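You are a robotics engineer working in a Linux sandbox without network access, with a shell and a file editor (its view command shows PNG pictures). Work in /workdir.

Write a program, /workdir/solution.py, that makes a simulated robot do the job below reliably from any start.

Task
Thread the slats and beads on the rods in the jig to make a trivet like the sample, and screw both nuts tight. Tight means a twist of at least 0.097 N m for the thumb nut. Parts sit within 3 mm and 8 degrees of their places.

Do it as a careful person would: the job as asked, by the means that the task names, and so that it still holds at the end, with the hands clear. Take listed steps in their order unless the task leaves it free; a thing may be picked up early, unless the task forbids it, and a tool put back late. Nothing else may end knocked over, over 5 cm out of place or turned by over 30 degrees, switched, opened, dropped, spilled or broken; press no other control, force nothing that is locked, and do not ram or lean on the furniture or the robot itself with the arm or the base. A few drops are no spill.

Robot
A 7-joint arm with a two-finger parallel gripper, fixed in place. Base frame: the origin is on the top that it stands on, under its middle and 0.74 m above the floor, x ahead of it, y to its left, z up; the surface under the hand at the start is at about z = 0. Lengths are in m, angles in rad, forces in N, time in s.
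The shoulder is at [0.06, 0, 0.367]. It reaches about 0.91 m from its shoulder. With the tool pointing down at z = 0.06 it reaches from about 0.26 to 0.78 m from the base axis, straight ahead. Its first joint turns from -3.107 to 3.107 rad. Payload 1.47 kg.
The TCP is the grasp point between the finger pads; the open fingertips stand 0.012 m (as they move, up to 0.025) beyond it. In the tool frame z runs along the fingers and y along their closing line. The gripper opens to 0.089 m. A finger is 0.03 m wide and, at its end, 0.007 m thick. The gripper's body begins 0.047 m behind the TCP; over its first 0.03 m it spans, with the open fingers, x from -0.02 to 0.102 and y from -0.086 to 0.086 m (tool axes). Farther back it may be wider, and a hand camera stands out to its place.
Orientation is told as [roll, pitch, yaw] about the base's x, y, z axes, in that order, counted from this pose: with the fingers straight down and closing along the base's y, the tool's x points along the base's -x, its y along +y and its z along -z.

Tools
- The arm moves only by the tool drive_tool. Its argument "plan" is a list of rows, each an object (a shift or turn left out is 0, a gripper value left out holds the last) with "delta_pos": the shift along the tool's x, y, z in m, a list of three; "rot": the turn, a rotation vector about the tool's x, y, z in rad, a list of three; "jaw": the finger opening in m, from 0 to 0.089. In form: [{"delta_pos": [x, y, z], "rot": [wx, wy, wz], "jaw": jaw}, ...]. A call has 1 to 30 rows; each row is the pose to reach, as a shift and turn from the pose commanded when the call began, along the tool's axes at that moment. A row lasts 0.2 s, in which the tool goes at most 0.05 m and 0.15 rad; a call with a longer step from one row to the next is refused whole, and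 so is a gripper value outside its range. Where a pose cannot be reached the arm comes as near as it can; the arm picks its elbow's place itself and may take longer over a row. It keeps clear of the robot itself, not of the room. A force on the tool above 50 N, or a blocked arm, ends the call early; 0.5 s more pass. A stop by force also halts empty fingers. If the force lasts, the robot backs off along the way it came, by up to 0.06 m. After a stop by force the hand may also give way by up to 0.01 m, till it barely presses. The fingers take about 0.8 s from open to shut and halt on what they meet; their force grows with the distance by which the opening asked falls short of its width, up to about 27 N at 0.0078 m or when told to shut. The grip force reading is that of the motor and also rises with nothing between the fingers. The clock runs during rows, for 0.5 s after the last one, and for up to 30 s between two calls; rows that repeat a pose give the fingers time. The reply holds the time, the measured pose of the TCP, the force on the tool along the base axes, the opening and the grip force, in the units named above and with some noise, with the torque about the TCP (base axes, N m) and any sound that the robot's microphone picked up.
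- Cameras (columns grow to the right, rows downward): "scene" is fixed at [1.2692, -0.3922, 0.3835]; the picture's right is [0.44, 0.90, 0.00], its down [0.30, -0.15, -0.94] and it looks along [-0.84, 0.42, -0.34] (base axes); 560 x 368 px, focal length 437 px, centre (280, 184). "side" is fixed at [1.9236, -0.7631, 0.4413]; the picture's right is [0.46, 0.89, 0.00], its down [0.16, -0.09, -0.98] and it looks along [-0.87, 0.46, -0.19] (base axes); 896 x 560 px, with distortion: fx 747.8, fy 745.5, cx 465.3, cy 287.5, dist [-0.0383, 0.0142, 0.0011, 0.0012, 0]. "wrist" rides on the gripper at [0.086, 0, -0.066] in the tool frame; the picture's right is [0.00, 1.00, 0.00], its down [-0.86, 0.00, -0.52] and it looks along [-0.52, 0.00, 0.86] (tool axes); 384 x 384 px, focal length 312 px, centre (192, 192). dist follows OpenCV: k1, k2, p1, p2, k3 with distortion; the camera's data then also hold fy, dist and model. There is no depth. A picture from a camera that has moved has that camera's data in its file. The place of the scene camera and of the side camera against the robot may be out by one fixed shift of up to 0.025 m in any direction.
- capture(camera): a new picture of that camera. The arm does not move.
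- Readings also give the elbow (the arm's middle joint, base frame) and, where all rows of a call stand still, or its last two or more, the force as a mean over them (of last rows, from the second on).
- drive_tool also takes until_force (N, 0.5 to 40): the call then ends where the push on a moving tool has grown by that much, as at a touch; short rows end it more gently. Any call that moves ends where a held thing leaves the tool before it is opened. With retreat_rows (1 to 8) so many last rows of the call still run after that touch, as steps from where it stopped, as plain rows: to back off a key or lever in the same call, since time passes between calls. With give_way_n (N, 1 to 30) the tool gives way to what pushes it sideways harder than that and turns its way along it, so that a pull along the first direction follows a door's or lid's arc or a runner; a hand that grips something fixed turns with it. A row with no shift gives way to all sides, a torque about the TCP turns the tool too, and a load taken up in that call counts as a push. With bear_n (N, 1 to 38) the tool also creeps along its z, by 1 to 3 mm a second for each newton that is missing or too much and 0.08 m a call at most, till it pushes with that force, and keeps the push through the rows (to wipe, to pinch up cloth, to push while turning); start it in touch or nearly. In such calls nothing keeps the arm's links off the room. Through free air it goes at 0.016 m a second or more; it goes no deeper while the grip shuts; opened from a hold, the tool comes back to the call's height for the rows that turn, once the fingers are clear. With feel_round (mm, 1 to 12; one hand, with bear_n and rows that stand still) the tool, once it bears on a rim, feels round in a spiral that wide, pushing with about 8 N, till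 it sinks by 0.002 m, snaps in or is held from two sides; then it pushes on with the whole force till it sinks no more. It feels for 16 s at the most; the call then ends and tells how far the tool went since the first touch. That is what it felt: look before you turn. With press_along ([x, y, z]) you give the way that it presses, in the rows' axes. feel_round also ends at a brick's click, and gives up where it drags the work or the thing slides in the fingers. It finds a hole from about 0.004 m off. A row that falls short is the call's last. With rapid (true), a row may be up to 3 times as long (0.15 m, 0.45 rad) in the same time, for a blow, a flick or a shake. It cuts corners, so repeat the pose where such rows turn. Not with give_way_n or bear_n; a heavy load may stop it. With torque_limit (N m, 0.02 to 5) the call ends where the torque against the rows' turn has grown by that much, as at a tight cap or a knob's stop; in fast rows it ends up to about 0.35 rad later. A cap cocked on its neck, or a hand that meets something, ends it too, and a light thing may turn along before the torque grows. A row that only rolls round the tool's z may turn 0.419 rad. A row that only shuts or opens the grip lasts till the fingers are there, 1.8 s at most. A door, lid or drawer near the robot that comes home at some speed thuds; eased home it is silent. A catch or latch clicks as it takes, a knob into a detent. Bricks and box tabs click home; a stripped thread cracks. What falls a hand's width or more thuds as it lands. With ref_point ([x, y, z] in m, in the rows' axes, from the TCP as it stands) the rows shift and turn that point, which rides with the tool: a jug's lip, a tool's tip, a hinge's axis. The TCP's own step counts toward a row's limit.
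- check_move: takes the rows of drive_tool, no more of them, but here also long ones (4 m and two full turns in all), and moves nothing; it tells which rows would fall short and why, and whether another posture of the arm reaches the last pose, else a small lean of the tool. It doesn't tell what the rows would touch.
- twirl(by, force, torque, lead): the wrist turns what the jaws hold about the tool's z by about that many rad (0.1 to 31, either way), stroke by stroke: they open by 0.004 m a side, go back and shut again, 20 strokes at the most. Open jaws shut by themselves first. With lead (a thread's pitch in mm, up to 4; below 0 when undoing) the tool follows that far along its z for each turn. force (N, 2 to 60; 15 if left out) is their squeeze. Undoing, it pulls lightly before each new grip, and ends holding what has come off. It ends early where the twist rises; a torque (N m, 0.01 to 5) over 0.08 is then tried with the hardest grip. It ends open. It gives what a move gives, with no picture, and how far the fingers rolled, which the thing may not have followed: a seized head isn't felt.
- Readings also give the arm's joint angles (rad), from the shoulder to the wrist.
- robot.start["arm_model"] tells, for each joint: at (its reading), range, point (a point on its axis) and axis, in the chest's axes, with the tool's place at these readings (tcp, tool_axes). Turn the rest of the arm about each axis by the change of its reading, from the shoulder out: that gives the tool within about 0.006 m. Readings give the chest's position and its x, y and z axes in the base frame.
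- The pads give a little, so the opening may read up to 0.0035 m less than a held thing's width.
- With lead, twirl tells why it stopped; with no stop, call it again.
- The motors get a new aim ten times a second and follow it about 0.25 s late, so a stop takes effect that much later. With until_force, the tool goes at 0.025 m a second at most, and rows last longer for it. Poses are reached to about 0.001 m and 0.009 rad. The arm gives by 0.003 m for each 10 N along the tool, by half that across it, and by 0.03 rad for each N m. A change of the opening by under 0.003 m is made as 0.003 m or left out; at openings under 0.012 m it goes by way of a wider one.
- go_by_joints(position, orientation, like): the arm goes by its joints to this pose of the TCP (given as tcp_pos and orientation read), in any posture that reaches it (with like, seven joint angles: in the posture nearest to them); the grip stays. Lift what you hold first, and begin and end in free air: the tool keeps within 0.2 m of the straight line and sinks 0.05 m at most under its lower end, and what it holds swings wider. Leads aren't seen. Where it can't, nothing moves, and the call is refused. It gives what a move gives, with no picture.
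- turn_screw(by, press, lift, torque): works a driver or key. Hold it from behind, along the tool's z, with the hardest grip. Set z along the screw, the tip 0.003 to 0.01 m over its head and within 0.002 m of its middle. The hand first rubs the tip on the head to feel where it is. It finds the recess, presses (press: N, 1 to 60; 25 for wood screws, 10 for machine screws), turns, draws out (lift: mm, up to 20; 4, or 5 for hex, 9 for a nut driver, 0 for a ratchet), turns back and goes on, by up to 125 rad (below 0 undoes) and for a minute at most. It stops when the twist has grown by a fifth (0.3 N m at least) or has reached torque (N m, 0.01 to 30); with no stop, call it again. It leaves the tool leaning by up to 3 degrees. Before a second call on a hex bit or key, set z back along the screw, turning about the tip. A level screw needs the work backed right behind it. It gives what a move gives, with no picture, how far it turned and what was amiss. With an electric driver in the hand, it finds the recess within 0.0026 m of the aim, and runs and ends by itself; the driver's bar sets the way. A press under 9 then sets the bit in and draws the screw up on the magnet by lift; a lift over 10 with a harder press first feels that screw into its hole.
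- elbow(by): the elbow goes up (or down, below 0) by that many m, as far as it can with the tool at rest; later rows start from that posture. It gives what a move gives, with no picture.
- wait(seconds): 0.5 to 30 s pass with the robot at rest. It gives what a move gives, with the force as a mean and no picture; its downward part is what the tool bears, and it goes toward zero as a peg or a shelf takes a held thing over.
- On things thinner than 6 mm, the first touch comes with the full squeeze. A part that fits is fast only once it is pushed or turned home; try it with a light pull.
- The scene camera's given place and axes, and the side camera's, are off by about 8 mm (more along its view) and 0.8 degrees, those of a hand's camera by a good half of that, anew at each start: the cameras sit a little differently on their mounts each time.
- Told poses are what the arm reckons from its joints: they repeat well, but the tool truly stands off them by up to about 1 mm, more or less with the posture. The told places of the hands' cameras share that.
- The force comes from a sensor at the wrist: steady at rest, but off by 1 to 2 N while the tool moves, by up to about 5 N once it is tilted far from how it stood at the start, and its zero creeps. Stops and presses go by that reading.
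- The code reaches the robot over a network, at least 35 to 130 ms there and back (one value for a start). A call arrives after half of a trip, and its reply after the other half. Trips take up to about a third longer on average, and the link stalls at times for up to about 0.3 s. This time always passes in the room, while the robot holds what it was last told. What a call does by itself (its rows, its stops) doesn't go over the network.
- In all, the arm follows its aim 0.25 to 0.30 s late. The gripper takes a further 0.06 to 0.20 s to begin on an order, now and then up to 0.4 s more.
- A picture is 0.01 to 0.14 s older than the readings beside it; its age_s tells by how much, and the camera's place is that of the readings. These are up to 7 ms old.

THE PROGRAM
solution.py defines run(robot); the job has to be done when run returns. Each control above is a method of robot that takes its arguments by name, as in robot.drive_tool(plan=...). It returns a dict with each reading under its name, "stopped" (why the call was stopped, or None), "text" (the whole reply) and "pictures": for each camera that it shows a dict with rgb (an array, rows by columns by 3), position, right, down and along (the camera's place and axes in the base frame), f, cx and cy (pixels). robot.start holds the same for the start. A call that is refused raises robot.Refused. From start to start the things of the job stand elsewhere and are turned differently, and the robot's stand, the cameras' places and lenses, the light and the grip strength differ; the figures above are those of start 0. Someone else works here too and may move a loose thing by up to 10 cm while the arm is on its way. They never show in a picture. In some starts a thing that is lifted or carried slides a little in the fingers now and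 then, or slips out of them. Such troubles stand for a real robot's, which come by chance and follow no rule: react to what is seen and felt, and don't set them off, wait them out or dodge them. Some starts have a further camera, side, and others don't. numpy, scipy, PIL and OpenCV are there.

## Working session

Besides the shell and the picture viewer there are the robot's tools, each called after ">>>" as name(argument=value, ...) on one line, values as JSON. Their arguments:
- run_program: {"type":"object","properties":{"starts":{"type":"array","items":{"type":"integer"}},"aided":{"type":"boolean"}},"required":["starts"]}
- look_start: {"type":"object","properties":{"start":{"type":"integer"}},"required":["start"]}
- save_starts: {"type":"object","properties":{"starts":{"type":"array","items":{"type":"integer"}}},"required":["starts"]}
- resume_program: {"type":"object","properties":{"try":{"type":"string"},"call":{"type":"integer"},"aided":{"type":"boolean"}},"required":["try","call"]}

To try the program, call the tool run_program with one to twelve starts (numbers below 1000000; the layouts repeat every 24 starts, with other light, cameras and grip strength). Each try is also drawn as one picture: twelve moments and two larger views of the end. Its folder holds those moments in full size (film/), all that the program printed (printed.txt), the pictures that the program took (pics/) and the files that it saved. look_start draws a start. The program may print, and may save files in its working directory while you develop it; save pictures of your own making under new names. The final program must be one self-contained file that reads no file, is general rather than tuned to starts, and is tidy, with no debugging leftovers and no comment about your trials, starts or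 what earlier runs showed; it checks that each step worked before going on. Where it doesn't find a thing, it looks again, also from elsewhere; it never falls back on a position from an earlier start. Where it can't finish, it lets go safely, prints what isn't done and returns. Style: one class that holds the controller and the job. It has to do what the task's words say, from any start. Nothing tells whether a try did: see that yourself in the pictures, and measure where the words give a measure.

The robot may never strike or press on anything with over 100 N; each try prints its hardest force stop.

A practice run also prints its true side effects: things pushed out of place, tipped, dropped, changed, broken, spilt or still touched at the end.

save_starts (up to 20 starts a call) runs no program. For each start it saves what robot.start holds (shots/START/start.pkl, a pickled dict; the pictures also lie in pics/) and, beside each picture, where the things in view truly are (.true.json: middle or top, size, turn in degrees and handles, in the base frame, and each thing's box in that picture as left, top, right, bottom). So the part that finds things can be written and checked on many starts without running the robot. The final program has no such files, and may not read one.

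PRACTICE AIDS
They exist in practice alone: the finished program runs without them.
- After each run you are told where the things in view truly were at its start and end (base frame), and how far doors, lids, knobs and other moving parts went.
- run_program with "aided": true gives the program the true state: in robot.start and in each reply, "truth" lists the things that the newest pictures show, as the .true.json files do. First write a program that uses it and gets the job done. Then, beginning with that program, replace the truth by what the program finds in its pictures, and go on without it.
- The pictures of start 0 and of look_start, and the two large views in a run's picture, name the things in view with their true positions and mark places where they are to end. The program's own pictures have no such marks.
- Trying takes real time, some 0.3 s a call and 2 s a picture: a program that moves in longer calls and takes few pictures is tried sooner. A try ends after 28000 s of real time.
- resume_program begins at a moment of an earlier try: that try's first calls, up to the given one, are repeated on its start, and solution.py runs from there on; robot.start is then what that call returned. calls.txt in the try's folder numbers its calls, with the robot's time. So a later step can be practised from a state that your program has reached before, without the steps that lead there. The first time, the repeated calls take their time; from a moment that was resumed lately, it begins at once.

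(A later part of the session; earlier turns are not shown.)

```bash
cd /workdir && cat src/c_vision.py
```

```text
    # ------------------------------------------------------------------ pictures

    def look(self):
        """Take a wrist picture and return it as a view."""
        return self.view(self.robot.capture(camera="wrist")["pictures"]["wrist"])

    def view(self, picture):
        """A picture's tool pose and colour maps, the colours taken relative to the table's."""
        axes = np.column_stack([picture["right"], picture["down"], picture["along"]])
        R = Rotation.from_matrix(axes @ CAMERA_AXES.T).as_matrix()
        p = picture["position"] - R @ CAMERA_PLACE
        if self.camera_bias is None:
            self.camera_bias = p - self.p
        colour = np.log(cv2.GaussianBlur(picture["rgb"].astype(np.float32), (0, 0), 0.7) + 4)
        if self.table_colour is None:
            lit = colour[colour.mean(-1) > np.log(50)]
            blue = lit[:, 2] - lit[:, 0]
            self.table_colour = np.median(lit[abs(blue - np.percentile(blue, 75)) < 0.06], 0)
        colour -= self.table_colour
        warm = colour[..., 0] - colour[..., 2]
        view = Record(p=p - self.camera_bias, R=R, f=picture["f"], gap=self.gap,
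                      centre=np.array([picture["cx"], picture["cy"]]) - 0.5,
                      root=np.exp(colour / 2), light=np.exp(colour.mean(-1)), warm=warm,
                      hue=(colour[..., 1] - colour[..., 2]) / np.maximum(warm, 0.2))
        view.clear = self.unhidden(view)
        return view

    def camera(self, view, mount=None):
        mount = self.mount if mount is None else mount
        return view.p + view.R @ (CAMERA_PLACE + mount[:3]), view.R @ CAMERA_AXES @ turn(mount[3:])

    def project(self, view, points, mount=None):
        place, axes = self.camera(view, mount)
        seen = (points - place) @ axes
        return view.f * seen[..., :2] / np.maximum(seen[..., 2:], 1e-3) + view.centre

    def ray(self, view, pixel):
        return self.camera(view)[1] @ np.r_[(pixel - view.centre) / view.f, 1]

    def on_level(self, view, pixel, z):
        place, ray = self.camera(view)[0], self.ray(view, pixel)
        return place + ray * (z - place[2]) / ray[2]

    @staticmethod
    def finger_boxes(gap):
        """Boxes round the fingers in tool axes, the two fingertips first."""
        tip = np.sqrt(0.055 ** 2 - (gap / 2 - 0.009) ** 2) - 0.030
        boxes = []
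        for thickness, back, front in ((0.007, 0.040, 0), (0.012, 0.040, 0.012),
                                       (0.022, 0.055, 0.034), (0.040, 0.095, 0.050)):
            for side in (-1, 1):
                inner, outer = side * gap / 2, side * (gap / 2 + thickness)
                boxes.append([[-0.015, min(inner, outer), tip - back],
                              [0.015, max(inner, outer), tip - front]])
        return np.array(boxes)

    def unhidden(self, view):
        """Mask of the pixels that the fingers do not cover."""
        mask = np.ones(view.light.shape, np.uint8)
        for low, high in self.finger_boxes(view.gap):
            pixels = self.project(view, lattice(low, high, 1.0) @ view.R.T + view.p)
            cv2.fillConvexPoly(mask, cv2.convexHull(pixels.round().astype(np.int32)), 0)
        mask[[0, -1]] = mask[:, [0, -1]] = 0
        return cv2.erode(mask, np.ones((5, 5), np.uint8)) > 0

    def mask(self, view, kind):
        hue = view.hue - self.wood_hue
        if kind == "dark":
            return (view.warm > 0.36) & (hue < -0.085) & (view.light > 0.2)
        if kind == "pale":
            return (view.warm > 0.55) & (hue > 0.032)
        if kind == "nut":
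            return (view.warm > 0.5) & (hue > 0.07)
        if kind == "wood":
            return (view.warm > 0.5) & (hue > -0.085) & (hue < 0.032)
        if kind == "table":
            return (view.warm < 0.16) & (view.light > 0.3)
        size = int(view.f * 0.03 / self.camera(view)[0][2]) | 1
        around = cv2.morphologyEx(view.light, cv2.MORPH_CLOSE, np.ones((size, size), np.uint8))
        return (view.light < 0.66 * around) & (view.hue * view.warm < 0.55)

    # ------------------------------------------------------------------ finding parts

    @staticmethod
    def shape(kind):
        """Corners of a part's outer shape in its own axes; z is along its holes."""
        if kind not in PROFILE:
            return lattice(-SLAT / 2, SLAT / 2, 1.0)
        return np.vstack([radius * CIRCLE + height * UP for radius, height in PROFILE[kind]])

    def surface(self, part):
        points = self.shape(part.kind) if part.kind in PROFILE else lattice(-SLAT / 2, SLAT / 2, 0.006)
        return points @ part.R.T + part.c

    def detect(self, view, kind):
        """Rough places of the parts of one kind in one view."""
        return self.detect_round(view, kind) if kind in PROFILE else self.detect_slats(view, kind)

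    def detect_round(self, view, kind):
        mask = ndimage.binary_fill_holes(self.mask(view, kind)).astype(np.uint8)
        _, _, blobs, middles = cv2.connectedComponentsWithStats(mask)
        found = []
        for (_, _, width, height, area), middle in zip(blobs[1:], middles[1:]):
            if area < 15 or not view.clear[int(middle[1]), int(middle[0])]:
                continue
            c = self.on_level(view, middle, HEIGHT[kind] / 2)
            outline = cv2.convexHull(self.project(view, c + self.shape(kind)).astype(np.float32))
            low, high = outline.min((0, 1)), outline.max((0, 1))
            if (0.5 < area / cv2.contourArea(outline) < 1.9
                    and (np.array([width, height]) < 1.5 * (high - low) + 1).all()
                    and low.min() > 2 and (high < np.array(mask.shape[::-1]) - 3).all()):
                found.append(Record(kind=kind, c=c, R=np.eye(3)))
        return found

    def detect_slats(self, view, kind, level=0.012):
        """Match a bar of a slat's size, at all angles, against the view laid flat."""
        middle = self.on_level(view, view.centre, level)
        steps = np.arange(-132, 133) * 0.0025
        plane = middle + np.stack([*np.meshgrid(steps, steps), np.zeros((265, 265))], -1)
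        flat = probe(self.mask(view, kind), self.project(view, plane))
        x, y = np.meshgrid(steps[94:171], steps[94:171])
        angles, scores = np.arange(36) * np.pi / 36, []
        for angle in angles:
            along = abs(x * np.cos(angle) + y * np.sin(angle))
            across = abs(y * np.cos(angle) - x * np.sin(angle))
            core = (along < 0.074) & (across < 0.005)
            sides = (along < 0.074) & (across > 0.019) & (across < 0.025)
            ends = (along > 0.085) & (along < 0.095) & (across < 0.005)
            bar = core / core.sum() - 0.7 * sides / sides.sum() - 0.5 * ends / ends.sum()
            scores.append(cv2.filter2D(flat, -1, bar.astype(np.float32), borderType=cv2.BORDER_CONSTANT))
        scores = np.array(scores)
        best, found = cv2.GaussianBlur(scores.max(0), (0, 0), 1), []
        while best.max() > 0.62:
            row, column = np.unravel_index(best.argmax(), best.shape)
            c, R = plane[row, column], turn(angles[scores[:, row, column].argmax()] * UP)
            found.append(Record(kind=kind, c=c - 0.004 * UP, R=R))
            best[(abs((plane - c) @ R)[..., :2] < [0.1, 0.014]).all(-1)] = 0
        return found

    def outline(self, view, part, size=SLAT, holes=False):
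        """Points on a part's visible edges, in its own axes, and their normals in the picture.

        The third result is 1 for points on the silhouette, where the normals point outward.
        """
        if part.kind in PROFILE:
            corners = self.shape(part.kind)
            pixels = self.project(view, corners @ part.R.T + part.c).astype(np.float32)
            ring = corners[cv2.convexHull(pixels, returnPoints=False)[:, 0]]
            edges = [(a, b, 0, 1) for a, b in zip(ring, np.roll(ring, -1, 0))]
        else:
            eye, edges = (self.camera(view)[0] - part.c) @ part.R, []
            for axis, *sides in product(range(3), (-1, 1), (-1, 1)):
                corner, along = np.roll([0, *sides], axis) * size / 2, np.eye(3)[axis] * size / 2
                faces_seen = (np.sign(corner) * eye > size / 2).sum()
                if faces_seen:
                    edges.append((corner - along, corner + along, 2.5, faces_seen == 1))
            for x in (-ROD_OFFSET, ROD_OFFSET) * holes:
                ring = HOLE_RADIUS * CIRCLE + [x, 0, np.sign(eye[2]) * (size[2] / 2 - 0.0008)]
                edges += [(a, b, 0, 0) for a, b in zip(ring, np.roll(ring, -1, 0))]
        starts, ends, margins, outer = map(np.array, zip(*edges))
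        first, last = self.project(view, np.array([starts, ends]) @ part.R.T + part.c)
        lengths = np.maximum(norm(last - first), 1e-6)
        normals = (last - first)[:, ::-1] * [1, -1] / lengths[:, None]
        normals[(normals * (first - self.project(view, part.c))).sum(1) < 0] *= -1
        counts = np.clip(lengths / 2, 1, 50).astype(int) * (lengths > 2 * margins)
        edge = np.repeat(np.arange(len(edges)), counts)
        share = (np.arange(len(edge)) - (np.cumsum(counts) - counts)[edge] + 0.5) / counts[edge]
        share += (1 - 2 * share) * (margins / lengths)[edge]
        return starts[edge] + share[:, None] * (ends - starts)[edge], normals[edge], outer[edge]

    @staticmethod
    def nearest_edges(view, pixels, normals, reach, dark_inside):
        """Offset in px and weight of the best edge along each normal, and which were in sight."""
        offsets = np.arange(-reach - 0.5, reach + 0.6, 0.25)
        lines = pixels[:, None] + normals[:, None] * offsets[:, None]
        sideways = normals[:, None, ::-1] * [0.7, -0.7]
        colours = sum(probe(view.root, lines + k * sideways, cv2.INTER_CUBIC) for k in (-1, 0, 1)) / 3
        change, offsets = colours[:, 4:] - colours[:, :-4], offsets[2:-2]
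        strength = change.sum(-1) / 3 ** 0.5 if dark_inside else norm(change)
        best = (strength * np.exp(-0.5 * (offsets / reach) ** 2)).argmax(1)
        in_sight = probe(view.clear, lines).min(1) > 0.99
        weight = np.clip(strength[np.arange(len(best)), best] / 0.03, 0, 1)
        return offsets[best], weight * in_sight * (best > 0) * (best < len(offsets) - 1), in_sight

    def fit(self, part, views, freedom, reaches=(5, 4, 3, 2, 2), **model):
        """Move a part's model till its edges lie on those in the views.

        freedom tells how far it may shift along and turn about its own axes; its silhouette
        may also swell by a little, as blur makes it. The result's support is the number of
        edge points that were found, its match their share.
        """
        part = Record(**vars(part))
        for reach in reaches:
            terms = []
            for view in views:
                own, normals, outer = self.outline(view, part, **model)
                if len(own):
                    points = own @ part.R.T + part.c
                    pixels = self.project(view, points)
                    moved = self.project(view, points + 1e-4 * part.R.T[:, None])
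                    slope = ((moved - pixels) * normals).sum(-1).T / 1e-4
                    slope = np.c_[np.c_[slope, np.cross(own, slope)] * freedom, 0.15 * outer]
                    terms.append((slope, *self.nearest_edges(view, pixels, normals, reach, part.kind == "bead")))
            if not terms:
                return Record(**{**vars(part), "support": 0, "match": 0})
            slopes, offsets, weights, in_sight = (np.concatenate(term) for term in zip(*terms))
            step = np.zeros(7)
            for _ in range(4):
                trust = weights / (1 + ((offsets - slopes @ step) / (0.3 * reach)) ** 2)
                step = np.linalg.solve((slopes.T * trust) @ slopes + np.eye(7), (slopes.T * trust) @ offsets)
            part.c = part.c + part.R @ (step[:3] * freedom[:3])
            part.R = part.R @ turn(step[3:6] * freedom[3:])
        part.support = (weights * np.exp(-0.5 * ((offsets - slopes @ step) / 0.6) ** 2)).sum()
        part.match = part.support / max(in_sight.sum(), 8)
        return part

    def gather(self, views, kind, sightings):
        """Group the sightings of one kind by place; each group lists (view, part)."""
        groups = []
        for view, parts in zip(views, sightings):
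            for part in parts:
                for group in groups:
                    first = group[0][1]
                    if (norm(np.mean([seen.c for _, seen in group], 0) - part.c) < 0.022
                            and group[-1][0] is not view
                            and (kind in PROFILE or abs(first.R[:, 0] @ part.R[:, 0]) > 0.97)):
                        group.append((view, part))
                        break
                else:
                    groups.append([(view, part)])
        return sorted(groups, key=len, reverse=True)

    def covers(self, view, corners, points):
        """Whether the convex body with these corners hides each point, or lies behind it."""
        hull = cv2.convexHull(self.project(view, corners).astype(np.float32))
        return [cv2.pointPolygonTest(hull, tuple(pixel.tolist()), False) >= 0
                for pixel in self.project(view, points)]

    def hole_contrast(self, part, views):
        """How clearly the views show holes where the part should have them."""
        places, rim = ([0], 0.0052) if part.kind in PROFILE else ([-ROD_OFFSET, ROD_OFFSET], 0.0062)
        contrasts, weights = [0], [1e-6]
        for view, x, side in product(views, places, (-1,) if part.kind == "nut" else (-1, 1)):
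            middle = np.array([x, 0, side * HEIGHT[part.kind] / 2])
            eye = (self.camera(view)[0] - part.c) @ part.R - middle
            pixels = self.project(view, (middle + np.array([0.0013 * CIRCLE, rim * CIRCLE])) @ part.R.T + part.c)
            if side * eye[2] > 0.35 * norm(eye) and probe(view.clear, pixels).min() > 0.99:
                inside, around = np.log(probe(view.root, pixels))
                contrasts.append(2 * np.median(norm(inside - np.median(around, 0))) / 3 ** 0.5)
                weights.append(side * eye[2] / norm(eye) ** 3)
        return np.average(contrasts, weights=weights)

    def attitude(self, part, views):
        """Fit a part as it may stand or lie, and return the best fit."""
        fit = self.round_attitude if part.kind in PROFILE else self.slat_attitude
        part = fit(part, sorted(views, key=lambda view: norm(self.camera(view)[0] - part.c))[:6])
        part.upright = abs(part.R[2, 2]) > 0.7
        return part

    def rested(self, part, R, supports):
        """The part with these axes, set on the support that is near its underside, if one is."""
        part = Record(**{**vars(part), "R": R})
        rises = np.array(supports) - self.surface(part)[:, 2].min()
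        rise = rises[abs(rises).argmin()]
        part.c = part.c + rise * UP * (abs(rise) < 0.005 or rises[0] > 0)
        return part

    def round_attitude(self, part, views):
        supports = (0, BOARD_TOP, JIG[2])
        fits = [self.fit(self.rested(part, np.eye(3), supports), views, [0.01, 0.01, 0, 0, 0, 0])]
        for yaw in np.arange(12 if part.kind == "nut" else 6) * np.pi / 6:
            lying = self.rested(part, turn(yaw * UP) @ turn([0, np.pi / 2, 0]), supports)
            fits.append(self.fit(lying, views, [0, 0.01, 0.01, 0.3, 0, 0], (4, 2, 2)))
        for fit in fits:
            fit.holes = self.hole_contrast(fit, views)
        return max(fits, key=lambda fit: fit.match + 0.4 * min(fit.holes, 0.7) * (part.kind == "bead"))

    def slat_attitude(self, part, views):
        fits = [self.fit(Record(**{**vars(part), "R": self.face_up(part.R) @ turn([roll, 0, 0])}),
                         views, [0.01, 0.01, 0.01, 0.1, 0.1, 0.1]) for roll in (-0.25, 0, 0.25)]
        part = max(fits, key=lambda fit: fit.match)
        level = self.rested(part, turn(bearing(part.R[:, 0]) * UP), (0, RAIL_TOP, BOARD_TOP, JIG[2]))
        level = self.fit(level, views, [0.01, 0.01, 0, 0, 0, 0.1])
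        if part.c[2] < 0.009 or (abs(part.R[2, 0]) < 0.035 and level.match > part.match - 0.1):
            part = level
        else:
            part = self.rested(part, self.face_up(part.R), (0,))
        part.holes = self.hole_contrast(part, views)
        if part.holes < 0.35:
            part.R = part.R @ turn([np.pi / 2, 0, 0])
        return part

    @staticmethod
    def face_up(R):
        """A slat's axes turned about its length so that z is the normal of its upper face."""
        return max((R @ turn([quarter * np.pi / 2, 0, 0]) for quarter in range(4)), key=lambda R: R[2, 2])
```

```bash
cd /workdir && cat src/d_survey.py src/e_plan.py
```

```text
    # ------------------------------------------------------------------ survey

    def table_bearing(self):
        """Direction of the blue table top, from the scene picture."""
        picture = self.robot.start["pictures"]["scene"]
        floor = lattice([-0.9, -0.9, 0], [0.9, 0.9, 0], 0.01)
        seen = (floor - picture["position"]) @ np.column_stack(
            [picture["right"], picture["down"], picture["along"]])
        pixels = picture["f"] * seen[:, :2] / np.maximum(seen[:, 2:], 1e-3) + [picture["cx"], picture["cy"]]
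        colour = probe(cv2.GaussianBlur(picture["rgb"], (0, 0), 1.5), pixels[None])[0] + 10
        usable = (colour.sum(1) > 40) & (norm(floor) > 0.45) & (norm(floor) < 0.9)
        blue = np.log(colour[usable, 2] / colour[usable, 0])
        return bearing(floor[usable][blue > np.percentile(blue, 92) - 0.13].mean(0))

    def jig_in(self, view):
        """The jig's first slat in a view: a dark slat with plain wood along both sides."""
        wood = self.mask(view, "wood") | self.mask(view, "pale")
        flanks = np.array([[x, y, 0] for x in np.linspace(-0.085, 0.085, 12) for y in (-0.025, 0.025)])
        beyond = flanks * [0.8, 2, 1]
        for slat in self.detect_slats(view, "dark", FIRST_SLAT_TOP):
            c = np.r_[slat.c[:2], FIRST_SLAT_TOP]
            share = [probe(wood, self.project(view, points @ slat.R.T + c)[None]).mean()
                     for points in (flanks, beyond)]
            if share[0] > 0.8 and share[1] < 0.55:
                outward = slat.R[:, 0] @ (c - SHOULDER) > 0
                return Record(kind="dark", c=c, R=slat.R @ turn(0 * UP if outward else np.pi * UP))
        return None

    def find_jig(self):
        """Look down on the table from high up till the jig is in view."""
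        middle = self.table_bearing() - 0.12
        self.go(np.r_[self.p[:2], 0.42])
        for swing, radius in ((0, 0.42), (-0.4, 0.42), (0.3, 0.42), (0, 0.6), (-0.8, 0.42)):
            self.travel(turn((middle + swing) * UP) @ [radius, 0, 0.42], hand(middle + swing, CAMERA_TILT))
            self.table_colour = None
            view = self.look()
            self.jig = self.jig_in(view)
            if self.jig:
                return view
        raise RuntimeError("the jig was not found")

    def overview(self, shift=0.0):
        """Views of the whole working area, from different sides."""
        facing = bearing(self.jig.c)
        views = []
        for x, y, z, heading, pitch in (
                (0.30, -0.17, 0.38, -0.6, 0.30), (0.36, -0.06, 0.33, -0.3, 0.05),
                (0.34, 0.10, 0.33, 0.3, 0.15),
                (0.38, 0.22, 0.40, 0.9, 0.40), (0.54, 0.20, 0.38, 1.1, 0.40),
                (0.72, 0.15, 0.34, 0.2, 0.50), (0.77, 0.00, 0.34, 0.0, 0.60),
                (0.75, -0.14, 0.34, -0.2, 0.50), (0.66, -0.06, 0.34, -0.3, 0.70),
                (0.50, -0.12, 0.34, -0.9, 0.35)):
            self.travel(turn(facing * UP) @ [x - shift, y - shift, z + shift],
                        hand(facing + heading, pitch), jaw=WIDE)
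            views.append(self.look())
        return views

    def jig_views(self, poses):
        views = []
        for x, y, z, heading in poses:
            self.travel(self.jig.c * [1, 1, 0] + self.jig.R @ [x, y, z],
                        hand(bearing(self.jig.R[:, 0]) + heading))
            views.append(self.look())
        return views

    def calibrate(self, views):
        """Find the camera's place on the hand from beads that several views show."""
        sightings = [[self.fit_across(bead, view) for bead in self.detect(view, "bead")] for view in views]
        groups = [group for group in self.gather(views, "bead", sightings) if len(group) >= 3]
        if len(groups) < 4:
            raise RuntimeError("too few beads were seen to calibrate the camera")
        pixels = [[self.project(view, bead.c) for view, bead in group] for group in groups]

        def misfit(values):
            mount, beads = values[:6], values[6:].reshape(-1, 3)
            errors = [self.project(view, c, mount) - pixel
                      for c, group, seen in zip(beads, groups, pixels)
                      for (view, _), pixel in zip(group, seen)]
            return np.concatenate(errors + [mount / 0.05, (beads[:, 2] - HEIGHT["bead"] / 2) * on_table / 0.002])

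        values = np.concatenate([self.mount] + [np.mean([bead.c for _, bead in group], 0) for group in groups])
        on_table = np.zeros(len(groups))
        for loss, scale in (("soft_l1", 1.0), ("cauchy", 0.3), ("cauchy", 0.3)):
            values = least_squares(misfit, values, loss=loss, f_scale=scale, x_scale=0.001, max_nfev=40).x
            on_table = abs(values[8::3] - HEIGHT["bead"] / 2) < 0.005
        if np.median(abs(misfit(values))) > 0.4:
            raise RuntimeError("the camera's calibration does not fit the pictures")
        self.mount = values[:6]
        for view in views:
            view.clear = self.unhidden(view)

    def fit_across(self, part, view):
        """Fit a part to one view without changing its height."""
        return self.fit(part, [view], [0.01, 0.01, 0, 0, 0, 0], (3, 2, 2))

    def measure_rod(self, guess, views):
        """Place of an upright rod from the sideways offsets of its two edges in each view."""
        offsets = np.arange(-60, 61) * 1e-4
        heights = np.linspace(0.09, ROD_TOP - 0.006, 60)
        lines = []
        for view in views:
            across = np.cross(guess - self.camera(view)[0], UP)
            across /= norm(across)
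            pixels = self.project(view, guess + heights[:, None, None] * UP + offsets[:, None] * across)
            in_sight = probe(view.clear, pixels).min(1) > 0.99
            if in_sight.sum() < 20:
                continue
            colours = probe(view.root, pixels[in_sight], cv2.INTER_CUBIC)
            change = np.minimum(norm(colours[:, 6:] - colours[:, :-6]), 0.12).mean(0)
            span = round(2 * ROD_RADIUS / 1e-4)
            both = ndimage.gaussian_filter1d(change[span:] * change[:-span], 2)
            lines.append(np.r_[across[:2], (both.argmax() - (len(both) - 1) / 2) * 1e-4])
        lines = np.array(lines)
        if len(lines) < 3:
            raise RuntimeError("a rod is not in sight")
        result = least_squares(lambda shift: lines[:, :2] @ shift - lines[:, 2], np.zeros(2),
                               loss="soft_l1", f_scale=2e-4, x_scale=1e-3)
        return guess + np.r_[result.x, 0]

    def measure_jig(self, views, close_views):
        top = np.array([*SLAT[:2], 0.002])
        self.jig = self.jig_in(views[0]) or self.jig
        slat = Record(kind="dark", c=self.jig.c - 0.001 * UP, R=self.jig.R)
        slat = self.fit(slat, views, [0.01, 0.01, 0.003, 0, 0, 0.1], size=top)
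        guesses = [slat.c * [1, 1, 0] + side * ROD_OFFSET * slat.R[:, 0] for side in (-1, 1)]
        rods = [self.measure_rod(guess, close_views) for guess in guesses]
        if slat.match < 0.4 or max(norm(np.subtract(rods, guesses))) > 0.0025:
            raise RuntimeError("the rods were not found on the jig")
        self.rods = rods
        self.jig = Record(kind="dark", c=np.mean(rods, 0), R=turn(bearing(rods[1] - rods[0]) * UP))

    def find_sample(self, views):
        """Place the sample by its top slat."""
        slats = [self.fit(slat, views, [0.01, 0.01, 0.003, 0, 0, 0.1])
                 for view in views for slat in self.detect_slats(view, "pale", SAMPLE_TOP)]
        slats = [slat for slat in slats if slat.match > 0.5 and abs(slat.c[2] + 0.004 - SAMPLE_TOP) < 0.008]
        if slats:
            self.sample = max(slats, key=lambda slat: slat.support)
            self.sample.c[2] = 0

    def towers(self, step=1.0):
        """Points in the sample's base, in the sample, and in the stack on the jig."""
        stack = lattice([*(-SLAT[:2] / 2), JIG[2]], [*(SLAT[:2] / 2), max(self.stack)], step)
        return [lattice(*box, step) @ self.sample.R.T + self.sample.c for box in SAMPLE_BOXES] + [
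            stack @ self.jig.R.T + self.jig.c]

    def sightings(self, view, kind):
        parts = self.detect(view, kind)
        if not parts:
            return []
        hidden = np.any([self.covers(view, tower, np.array([part.c for part in parts]))
                         for tower in self.towers()], 0)
        return [part for part, out in zip(parts, hidden) if not out]

    @staticmethod
    def overlap(part, other):
        """Whether a part's middle lies in the place that another takes up."""
        offset = (part.c - other.c) * [1, 1, 0]
        if other.kind in PROFILE:
            return norm(offset) < 0.011
        along = offset @ other.R[:, 0]
        return abs(along) < SLAT[0] / 2 + 0.003 and norm(offset - along * other.R[:, 0]) < 0.012

    def list_parts(self, views):
        """List the loose parts that the views agree on; return the sightings left in doubt."""
        self.loose, doubtful = [], []
        for kinds in (("pale", "dark"), ("nut",), ("bead",)):
            groups = [group for kind in kinds
                      for group in self.gather(views, kind, [self.sightings(view, kind) for view in views])]
            for group in sorted(groups, key=len, reverse=True):
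                part = Record(kind=group[0][1].kind, c=np.mean([seen.c for _, seen in group], 0),
                              R=group[0][1].R, views=[view for view, _ in group])
                if self.wanted[part.kind] == 0 or any(self.overlap(part, other) for other in self.loose):
                    continue
                if part.kind not in PROFILE:
                    part.views = [view for view in views if probe(view.clear, self.project(view, part.c)[None, None])]
                if len(part.views) > 1:
                    turning = 0 if part.kind in PROFILE else 0.1
                    part = self.fit(part, part.views, [0.01, 0.01, 0.01, 0, turning, turning])
                    if part.match > 0.3 and 0 < part.c[2] < 0.04:
                        part = self.attitude(part, part.views)
                    if part.match > 0.6 and 0.003 < part.c[2] < 0.036:
                        self.loose.append(part)
                        continue
                doubtful.append(self.fit_across(group[0][1], group[0][0]))
        return sorted((part for part in doubtful if part.match > 0.4), key=lambda part: -part.match)

    def short_of(self, kind):
        return sum(part.kind == kind for part in self.loose) < self.wanted[kind]

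    def view_of(self, place, heading, pitches, height):
        """A view of a place from a camera at this height, with the first pitch that works."""
        points = self.obstacles()
        for pitch in pitches:
            R = hand(heading, pitch)
            sight = R @ CAMERA_AXES[:, 2]
            p = place + sight * (height - place[2]) / sight[2] - R @ CAMERA_PLACE
            if norm((p - SHOULDER)[:2]) > 0.22 and self.best_pose([Record(p=p, R=R, gap=WIDE, cost=0)], points):
                return [self.look()] if self.travel(p, R) else []
        return []

    def take_stock(self, views):
        """List the loose parts, looking again where some are missing, and map the scenery."""
        doubtful = self.list_parts(views)
        self.map_scenery(views)
        for part in [part for part in doubtful if self.short_of(part.kind)][:8]:
            if self.short_of(part.kind) and not any(self.overlap(part, other) for other in self.loose):
                for swing in (-0.5, 0.5):
                    heading = bearing(part.c - SHOULDER) + swing
                    views = views + self.view_of(part.c, heading, (0.25, 0.5, 0.75, 0), 0.38)
                self.list_parts(views)
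        if any(self.short_of(kind) for kind in self.wanted):
            views = views + self.overview(0.03)
            self.list_parts(views)
        self.map_scenery(views)

    def share(self, views, masks, points):
        """For each point: the share of the views that show it in their mask, and their number."""
        hits, counts = np.zeros(len(points)), np.zeros(len(points))
        for view, mask in zip(views, masks):
            column, row = self.project(view, points).round().clip(0, len(mask) - 1).astype(int).T
            counts += view.clear[row, column]
            hits += (view.clear & mask)[row, column]
        return hits / np.maximum(counts, 1), counts

    def map_scenery(self, views):
        """Points on what stands about, and the bare places of the table."""
        level = lattice(self.jig.c - [0.55, 0.55, 0], self.jig.c + [0.55, 0.55, 0], 0.003)
        side = round(len(level) ** 0.5)
        bare, counts = self.share(views, [self.mask(view, "table") for view in views], level)
        self.free_table = level[(bare > 0.7) & (counts >= 2)]

        wood, _ = self.share(views, [view.warm > 0.55 for view in views], level + BOARD_TOP * UP)
        flat = level[wood > 0.6] + BOARD_TOP * UP
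        for part in self.loose:
            if part.c[2] < 0.0135:
                axes = turn(bearing(part.R[:, 0]) * UP)
                reach = [0.012, 0.012] if part.kind in PROFILE else SLAT[:2] / 2 + 0.005
                flat = flat[(abs((flat - part.c) @ axes)[:, :2] > reach).any(1)]

        across = self.jig.R[:, 1] * np.sign((self.sample.c - self.jig.c) @ self.jig.R[:, 1])
        base = (abs((level - self.sample.c) @ self.sample.R) < SAMPLE_BOXES[0, 1] + 0.02).all(1)
        covered = (bare < 0.1) & (counts >= 2) & ~base & ((level - self.jig.c) @ across > 0.15)
        wide = ndimage.binary_opening(covered.reshape(side, side), np.ones((9, 9)))
        rim = level[(wide & ~ndimage.binary_erosion(wide)).ravel()][::3]
        clutter = np.vstack([rim + height * UP for height in np.arange(1, 12) * 0.01])

        edge = np.percentile((self.free_table - self.jig.c) @ across, 99.8)
        wall = lattice([-0.6, 0, 0], [0.5, 0, 0.6], 0.02) @ self.jig.R.T + self.jig.c + max(edge, 0.4) * across
        block = lattice(JIG * [-0.5, -0.5, 1], JIG * [0.5, 0.5, 1], 0.004) @ self.jig.R.T + self.jig.c
        column = lattice([0.01, -0.05, 0.1], [0.11, 0.05, 0.4], 0.015)
        self.scenery = np.vstack([flat, clutter, wall, block, lattice(*PLATE, 0.01), column])

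    def survey(self):
        """Calibrate the camera, measure the jig, and map the parts and the scenery."""
        views = [self.find_jig()] + self.overview()
        wood = [view.hue[cv2.erode((view.warm > 0.55).astype(np.uint8), np.ones((15, 15))) > 0] for view in views]
        self.wood_hue = np.median(np.concatenate(wood))
        views += self.jig_views([(0, -0.03, 0.27, -1.7), (0, 0.03, 0.27, 1.7)])
        close_views = self.jig_views([(-0.01, 0.055, 0.25, 0), (-0.10, 0.055, 0.25, 0),
                                      (-0.10, -0.055, 0.25, 0), (-0.01, -0.055, 0.25, 0)])
        self.calibrate(views + close_views)
        self.measure_jig(views, close_views + views[-2:])
        self.find_sample(views)
        if not self.sample:
            views += self.overview(0.04)
            self.find_sample(views)
        if not self.sample:
            raise RuntimeError("the sample was not found")
        self.take_stock(views + close_views)

    # ------------------------------------------------------------------ planning

    def obstacles(self, without=None):
        """Points on everything that the hand must not touch."""
        parts = [self.surface(part) for part in self.loose if part is not without]
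        rods = [lattice(rod + FIRST_SLAT_TOP * UP, rod + ROD_TOP * UP, 0.004) for rod in self.rods]
        return np.vstack([self.scenery, *parts, *rods, *self.towers(0.008)])

    def corners(self, gap):
        """Corners of the boxes round the fingers and the hand, in tool axes."""
        boxes = np.vstack([self.finger_boxes(gap), HAND_BOXES])
        return boxes[:, list(product((0, 1), repeat=3)), [0, 1, 2]].reshape(-1, 3)

    def clearance(self, p, R, gap, points, exit_way=None):
        """Least distance from the hand to the points, at a pose and on its way out."""
        boxes = np.vstack([self.finger_boxes(gap), HAND_BOXES])
        middles, halves = boxes.mean(1), np.diff(boxes, axis=1)[:, 0] / 2
        halves[4:] += 0.003
        local, least = (points - p) @ R, 0.02
        for rise in (0,) if exit_way is None else (0, 0.012, 0.03, 0.05, 0.08, 0.11, 0.15):
            near = local - rise * exit_way @ R if rise else local
            near = near[(abs(near - [0.025, 0, -0.135]) < [0.1, 0.1, 0.18]).all(1)]
            if len(near):
                outside = abs(near[:, None] - middles) - halves
                least = min(least, (norm(np.maximum(outside, 0)) + np.minimum(outside.max(-1), 0)).min())
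            if least < -0.002:
                break
        return least

    def arm_clearance(self, joints, points):
        """Least distance from the wrist and the forearm to the points and to the table."""
        links = self.forward(joints)[3]
        forearm = np.linspace(links[5], links[3], 8)[:4]
        distances = norm(points[points[:, 2] > 0.04][:, None] - forearm)
        return min(distances.min(), forearm[:, 2].min()) - 0.065

    def best_pose(self, options, points):
        """The option of least cost that can be reached, tight clearance counted as a cost."""
        best = None
        for option in sorted(options, key=lambda option: option.cost):
            if best and option.cost >= best.cost:
                break
            for exit_way in [UP] + [-option.R[:, 2]] * int(-0.99 < option.R[2, 2] < -0.7):
                over = self.way_out(option.p, option.R, exit_way)
                if not (self.within_reach(option.p, option.R) and self.within_reach(*over)):
                    continue
                room = self.clearance(option.p, option.R, option.gap, points, exit_way)
                cost = option.cost + 20 * max(0, 1 - room / 0.005) ** 2
                if room < -0.001 or (best and cost >= best.cost):
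                    continue
                joints = self.posture(option.p, option.R)
                if joints is not None and self.posture(*over) is not None and self.arm_clearance(joints, points) > 0:
                    best = Record(**{**vars(option), "cost": cost, "room": room, "exit_way": exit_way})
        return best

    def round_grips(self, part):
        """Ways to grip a bead or a nut by its sides, in the fingers' middle or near an edge."""
        azimuth, bottom = bearing(part.c - SHOULDER), self.surface(part)[:, 2].min()
        tips = bottom + (0.0065 if bottom > 0.006 else 0.0035) - 0.001 * (not part.upright)
        headings = azimuth + np.arange(-10, 11) * np.pi / 12
        if not part.upright:
            headings = bearing(part.R[:, 2]) + np.array([0, -0.2, 0.2, np.pi, np.pi - 0.2, np.pi + 0.2])
        for heading, pitch, spare in product(headings, np.arange(-4, 5) * 0.175, (0.014, 0.007)):
            R, gap = hand(heading, pitch), WIDTH[part.kind] + spare
            lowest = (self.corners(gap) @ R.T)[:, 2].min()
            for x, extra in product((0, -0.0095, 0.0095), (0, 0.004 if part.upright else 0.002)):
                p = part.c - R @ [x, 0, TIP]
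                p[2] = tips + extra - 0.001 * (pitch != 0) - lowest
                shallow = max(0, (p + R @ [x, 0, TIP])[2] - tips)
                cost = (1.5 * (spare < 0.01) + 1000 * shallow + 3 * (pitch != 0) + 6 * abs(pitch)
                        + 0.5 * abs(wrap(heading - azimuth)))
                if part.upright:
                    cost += 2 * (x != 0)
                else:
                    aligned = R[:2, 0] @ part.R[:2, 2] / norm(R[:2, 0])
                    cost += 100 * (1 - abs(aligned)) + 8 * (x >= 0) + 8 * (part.kind == "nut" and aligned < 0)
                if shallow < 0.0045:
                    yield Record(p=p, R=R, gap=gap, cost=cost, square=pitch == 0)

    def slat_grips(self, part):
        """Ways to grip a slat across; one on its side is taken near its top edge."""
        azimuth, frame = bearing(part.c - SHOULDER), self.face_up(part.R)
        section = lattice(SLAT * [0, -0.5, -0.5], SLAT * [0, 0.5, 0.5], 1.0) @ part.R.T
        top_edges = section[np.argsort(section @ frame[:, 2])[2:]]
        bites = {0.0115: 0, 0.0085: 1, 0.0055: 4, 0.0035: 9} if part.upright else {0.0055: 0, 0.008: 3, 0.0035: 9}
        for flip, pitch, roll in product((0, np.pi), np.arange(-5, 6) * 0.12, np.arange(-6, 7) * 0.08):
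            R = frame @ hand(flip, pitch, roll)
            turning = abs(wrap(bearing(R[:, 0]) - azimuth))
            if turning > 2.8 or not self.within_reach(part.c - 0.07 * turn(azimuth * UP)[:, 0], R):
                continue
            for spare in (0.014, 0.008, 0.005):
                gap = np.ptp(section @ R[:, 1]) + spare
                lowest = (self.corners(gap) @ R.T)[:, 2].min()
                for along, bite in product((0, -0.018, 0.018, -0.04, 0.04, -0.06, 0.06), bites):
                    square = pitch == 0 and roll == 0 and abs(along) < 0.02
                    x = -0.01 * np.clip(pitch / 0.35, -1, 1)
                    p = part.c + along * frame[:, 0] - R @ [x, 0, TIP - bite - (top_edges @ R[:, 2]).max()]
                    if p[2] + lowest > 0.0012:
                        cost = (bites[bite] + 300 * (0.014 - spare) + 60 * abs(along) + 3 * (not square)
                                + 5 * abs(pitch) + 15 * abs(roll) + 0.5 * turning)
                        yield Record(p=p, R=R, gap=gap, cost=cost, square=square)

    def grip_for(self, part):
        grips = self.round_grips(part) if part.kind in PROFILE else self.slat_grips(part)
        return self.best_pose(grips, self.obstacles(part))

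    def clear_spots(self, lean):
        """Ways to set the held part on bare table; lean is the tool's axes at heading zero."""
        apron = lattice([-0.13, -0.065, 0], [0.13, 0.065, 0], 0.003)
        taken = np.vstack([self.surface(part) for part in self.loose]
                          + [apron @ tower.R.T + tower.c for tower in (self.jig, self.sample)])
        cells = np.round(self.free_table[:, :2] / 0.004).astype(int) + 300
        free = np.zeros((600, 600), bool)
        free[tuple(cells.T)] = True
        free[tuple((np.round(taken[:, :2] / 0.004).astype(int) + 300).T)] = False
        room = ndimage.distance_transform_edt(free) * 0.004
        for spot, swing in product(lattice([0, -0.7, 0], [0.7, 0.7, 0], 0.02), np.arange(-4, 5) * np.pi / 6):
            if not 0.3 < norm(spot - SHOULDER) < 0.62:
                continue
            R = turn((bearing(spot - SHOULDER) + swing) * UP) @ lean
            body = self.surface(self.held) @ R.T
            p = spot - [*(R @ self.held.c)[:2], body[:, 2].min()]
            margin = room[tuple((np.round((p + body)[:, :2] / 0.004).astype(int) + 300).T)].min()
            if margin > 0.012:
                cost = 3 * norm(spot[:2] - self.p[:2]) + 0.5 * abs(swing) + 150 * max(0, 0.04 - margin)
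                yield Record(p=p, R=R, gap=0.034, cost=cost)
```

```bash
cd /workdir && cat src/f_handle.py
```

```text
    # ------------------------------------------------------------------ handling

    def holding(self):
        """Whether the part is still between the fingers."""
        if self.held and self.gap < WIDTH[self.held.kind] - 0.005:
            self.held = None
        return self.held is not None

    @staticmethod
    def placed(part, p, R):
        """A part given in tool axes, in the base frame."""
        return Record(**{**vars(part), "c": p + R @ part.c, "R": R @ part.R})

    @staticmethod
    def taken(part, p, R):
        """A part given in the base frame, in tool axes."""
        return Record(**{**vars(part), "c": (part.c - p) @ R, "R": R.T @ part.R})

    def close_views(self, grip):
        """Views from both sides of the hovering hand's place, and last from that place."""
        (p, R), points, views = self.aim, self.obstacles(), []
        for side in (-1, 1):
            for shift in (0.04, 0.02):
                beside = p + side * shift * R[:, 1] + 0.025 * grip.exit_way
                if self.within_reach(beside, R) and self.clearance(beside, R, grip.gap, points) > 0.008:
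                    self.go(beside)
                    views.append(self.look())
                    break
        self.go(p)
        return views + [self.look()]

    def measure(self, part, views):
        """Bring a part's record up to date from close views. False if it is not there."""
        freedom = [0.01, 0.01, 0.01, *[0 if part.kind in PROFILE else 0.1] * 3]
        starts = (part, self.attitude(part, part.views + views), self.fit(part, views, freedom, (12, 9, 6, 4)))
        seen = max((self.attitude(self.fit(start, views, freedom), views) for start in starts),
                   key=lambda seen: seen.match)
        found = seen.match > 0.55 and norm(seen.c - part.c) < 0.02
        if found:
            vars(part).update(vars(seen))
        return found

    def inspect(self, part):
        """Hover over a part and measure it. Returns the grip for it, or None if it is gone."""
        for attempt in range(3):
            grip = self.grip_for(part)
            if not grip:
                return None
            hover = grip.p + 0.045 * grip.exit_way
            if attempt and norm(self.p - hover) < 0.012 and norm(turn_vector(self.R.T @ grip.R)) < 0.2:
                self.exit_way = grip.exit_way
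                return grip if self.go(hover, grip.R, jaw=grip.gap) else None
            if not self.travel(hover, grip.R, grip.exit_way, grip.gap):
                return None
            if attempt < 2 and not self.measure(part, self.close_views(grip)):
                return None
        return grip

    def pick(self, part):
        """Take a part from where it lies. False if that did not work."""
        grip = self.inspect(part)
        if not grip:
            return False
        self.settle(grip.p + 0.02 * grip.exit_way, grip.R, 0.0007, until_force=6)
        down = self.go(self.aim[0] - 0.02 * grip.exit_way, until_force=6, step=0.004)
        if not down and norm(self.p - grip.p) > 0.003:
            return False
        self.set_jaw(0)
        if not -0.003 < self.gap - WIDTH[part.kind] < 0.007:
            self.set_jaw(grip.gap)
            return False
        self.loose = [other for other in self.loose if other is not part]
        self.held = self.taken(part, self.p, self.R)
        self.held.c[1] = 0
        self.held.square = grip.square and self.gap < WIDTH[part.kind] + 0.0013
        if part.kind not in PROFILE:
            length = self.held.R[:, 0] * [1, 0, not self.held.square]
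            flat = turn([0, -np.arctan(length[2] / length[0]), 0])
            self.held.R = max(flat @ QUARTER_TURNS, key=lambda R: (R * self.held.R).sum())
        return True

    def lean_for_setting_down(self):
        """Tool axes, at heading zero, for setting the held part down, and if it then tips upright."""
        part = self.held
        if part.kind in PROFILE:
            if not part.upright and part.c[0] < -0.005 and (part.kind == "bead" or part.R[0, 2] > 0):
                return hand(0, np.pi / 3), True
            return turn(-bearing(self.R[:, 0]) * UP) @ self.R, False
        if not part.upright and part.square:
            return hand(0, 0, 0.9), True
        return hand(0, np.arctan(part.R[2, 0] / part.R[0, 0])), False

    def put_down(self):
        """Set the held part on a bare spot, standing it up if it was taken for that."""
        lean, tips_over = self.lean_for_setting_down()
        spot = self.best_pose(self.clear_spots(lean), self.obstacles())
        if not spot:
            raise RuntimeError("there is no bare spot to set a part on")
        arrived = self.travel(spot.p + 0.03 * spot.exit_way, spot.R, spot.exit_way)
        if not self.holding():
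            return
        if not arrived:
            raise RuntimeError("the way to a bare spot is blocked")
        self.go(spot.p - 0.006 * UP, until_force=3, step=0.002)
        part = self.placed(self.held, self.p, self.R)
        self.let_go(0.0045)
        self.go(self.aim[0] - 0.02 * self.R[:, 2] + 0.002 * UP, step=0.002)
        if not tips_over:
            part.views = []
            self.loose.append(self.rested(part, part.R, (0,)))

    def let_go(self, spare=0.012):
        self.set_jaw(self.gap + spare)
        self.held = None

    def fetch(self, kind):
        """Get a part of this kind into the fingers, upright and gripped squarely."""
        for _ in range(12):
            parts = [part for part in self.loose if part.kind == kind]
            if parts:
                part = min(parts, key=lambda part: self.from_stack(part) + sum(
                    norm(part.c - place) < 0.02 for place in self.failures))
                if not self.pick(part):
                    self.failures.append(part.c)
                elif self.held.upright and self.held.square:
                    return
                else:
                    self.put_down()
                    if not self.short_of(kind):
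                        continue
            self.take_stock(self.overview())
        raise RuntimeError(f"no {kind} part could be picked up")

    def from_stack(self, part):
        """Distance of a part's middle from the line of the stack."""
        x, y, _ = abs((part.c - self.jig.c) @ self.jig.R)
        return np.hypot(max(0, x - SLAT[0] / 2), y)

    def make_room(self):
        """Move the nuts away from where the stack will stand in the hand's way."""
        for _ in range(4):
            close = [part for part in self.loose if part.kind == "nut" and self.from_stack(part) < 0.07]
            if not close:
                return
            picked = self.pick(close[0])
            if picked:
                self.put_down()
            if not picked or self.short_of("nut"):
                self.take_stock(self.overview())
```

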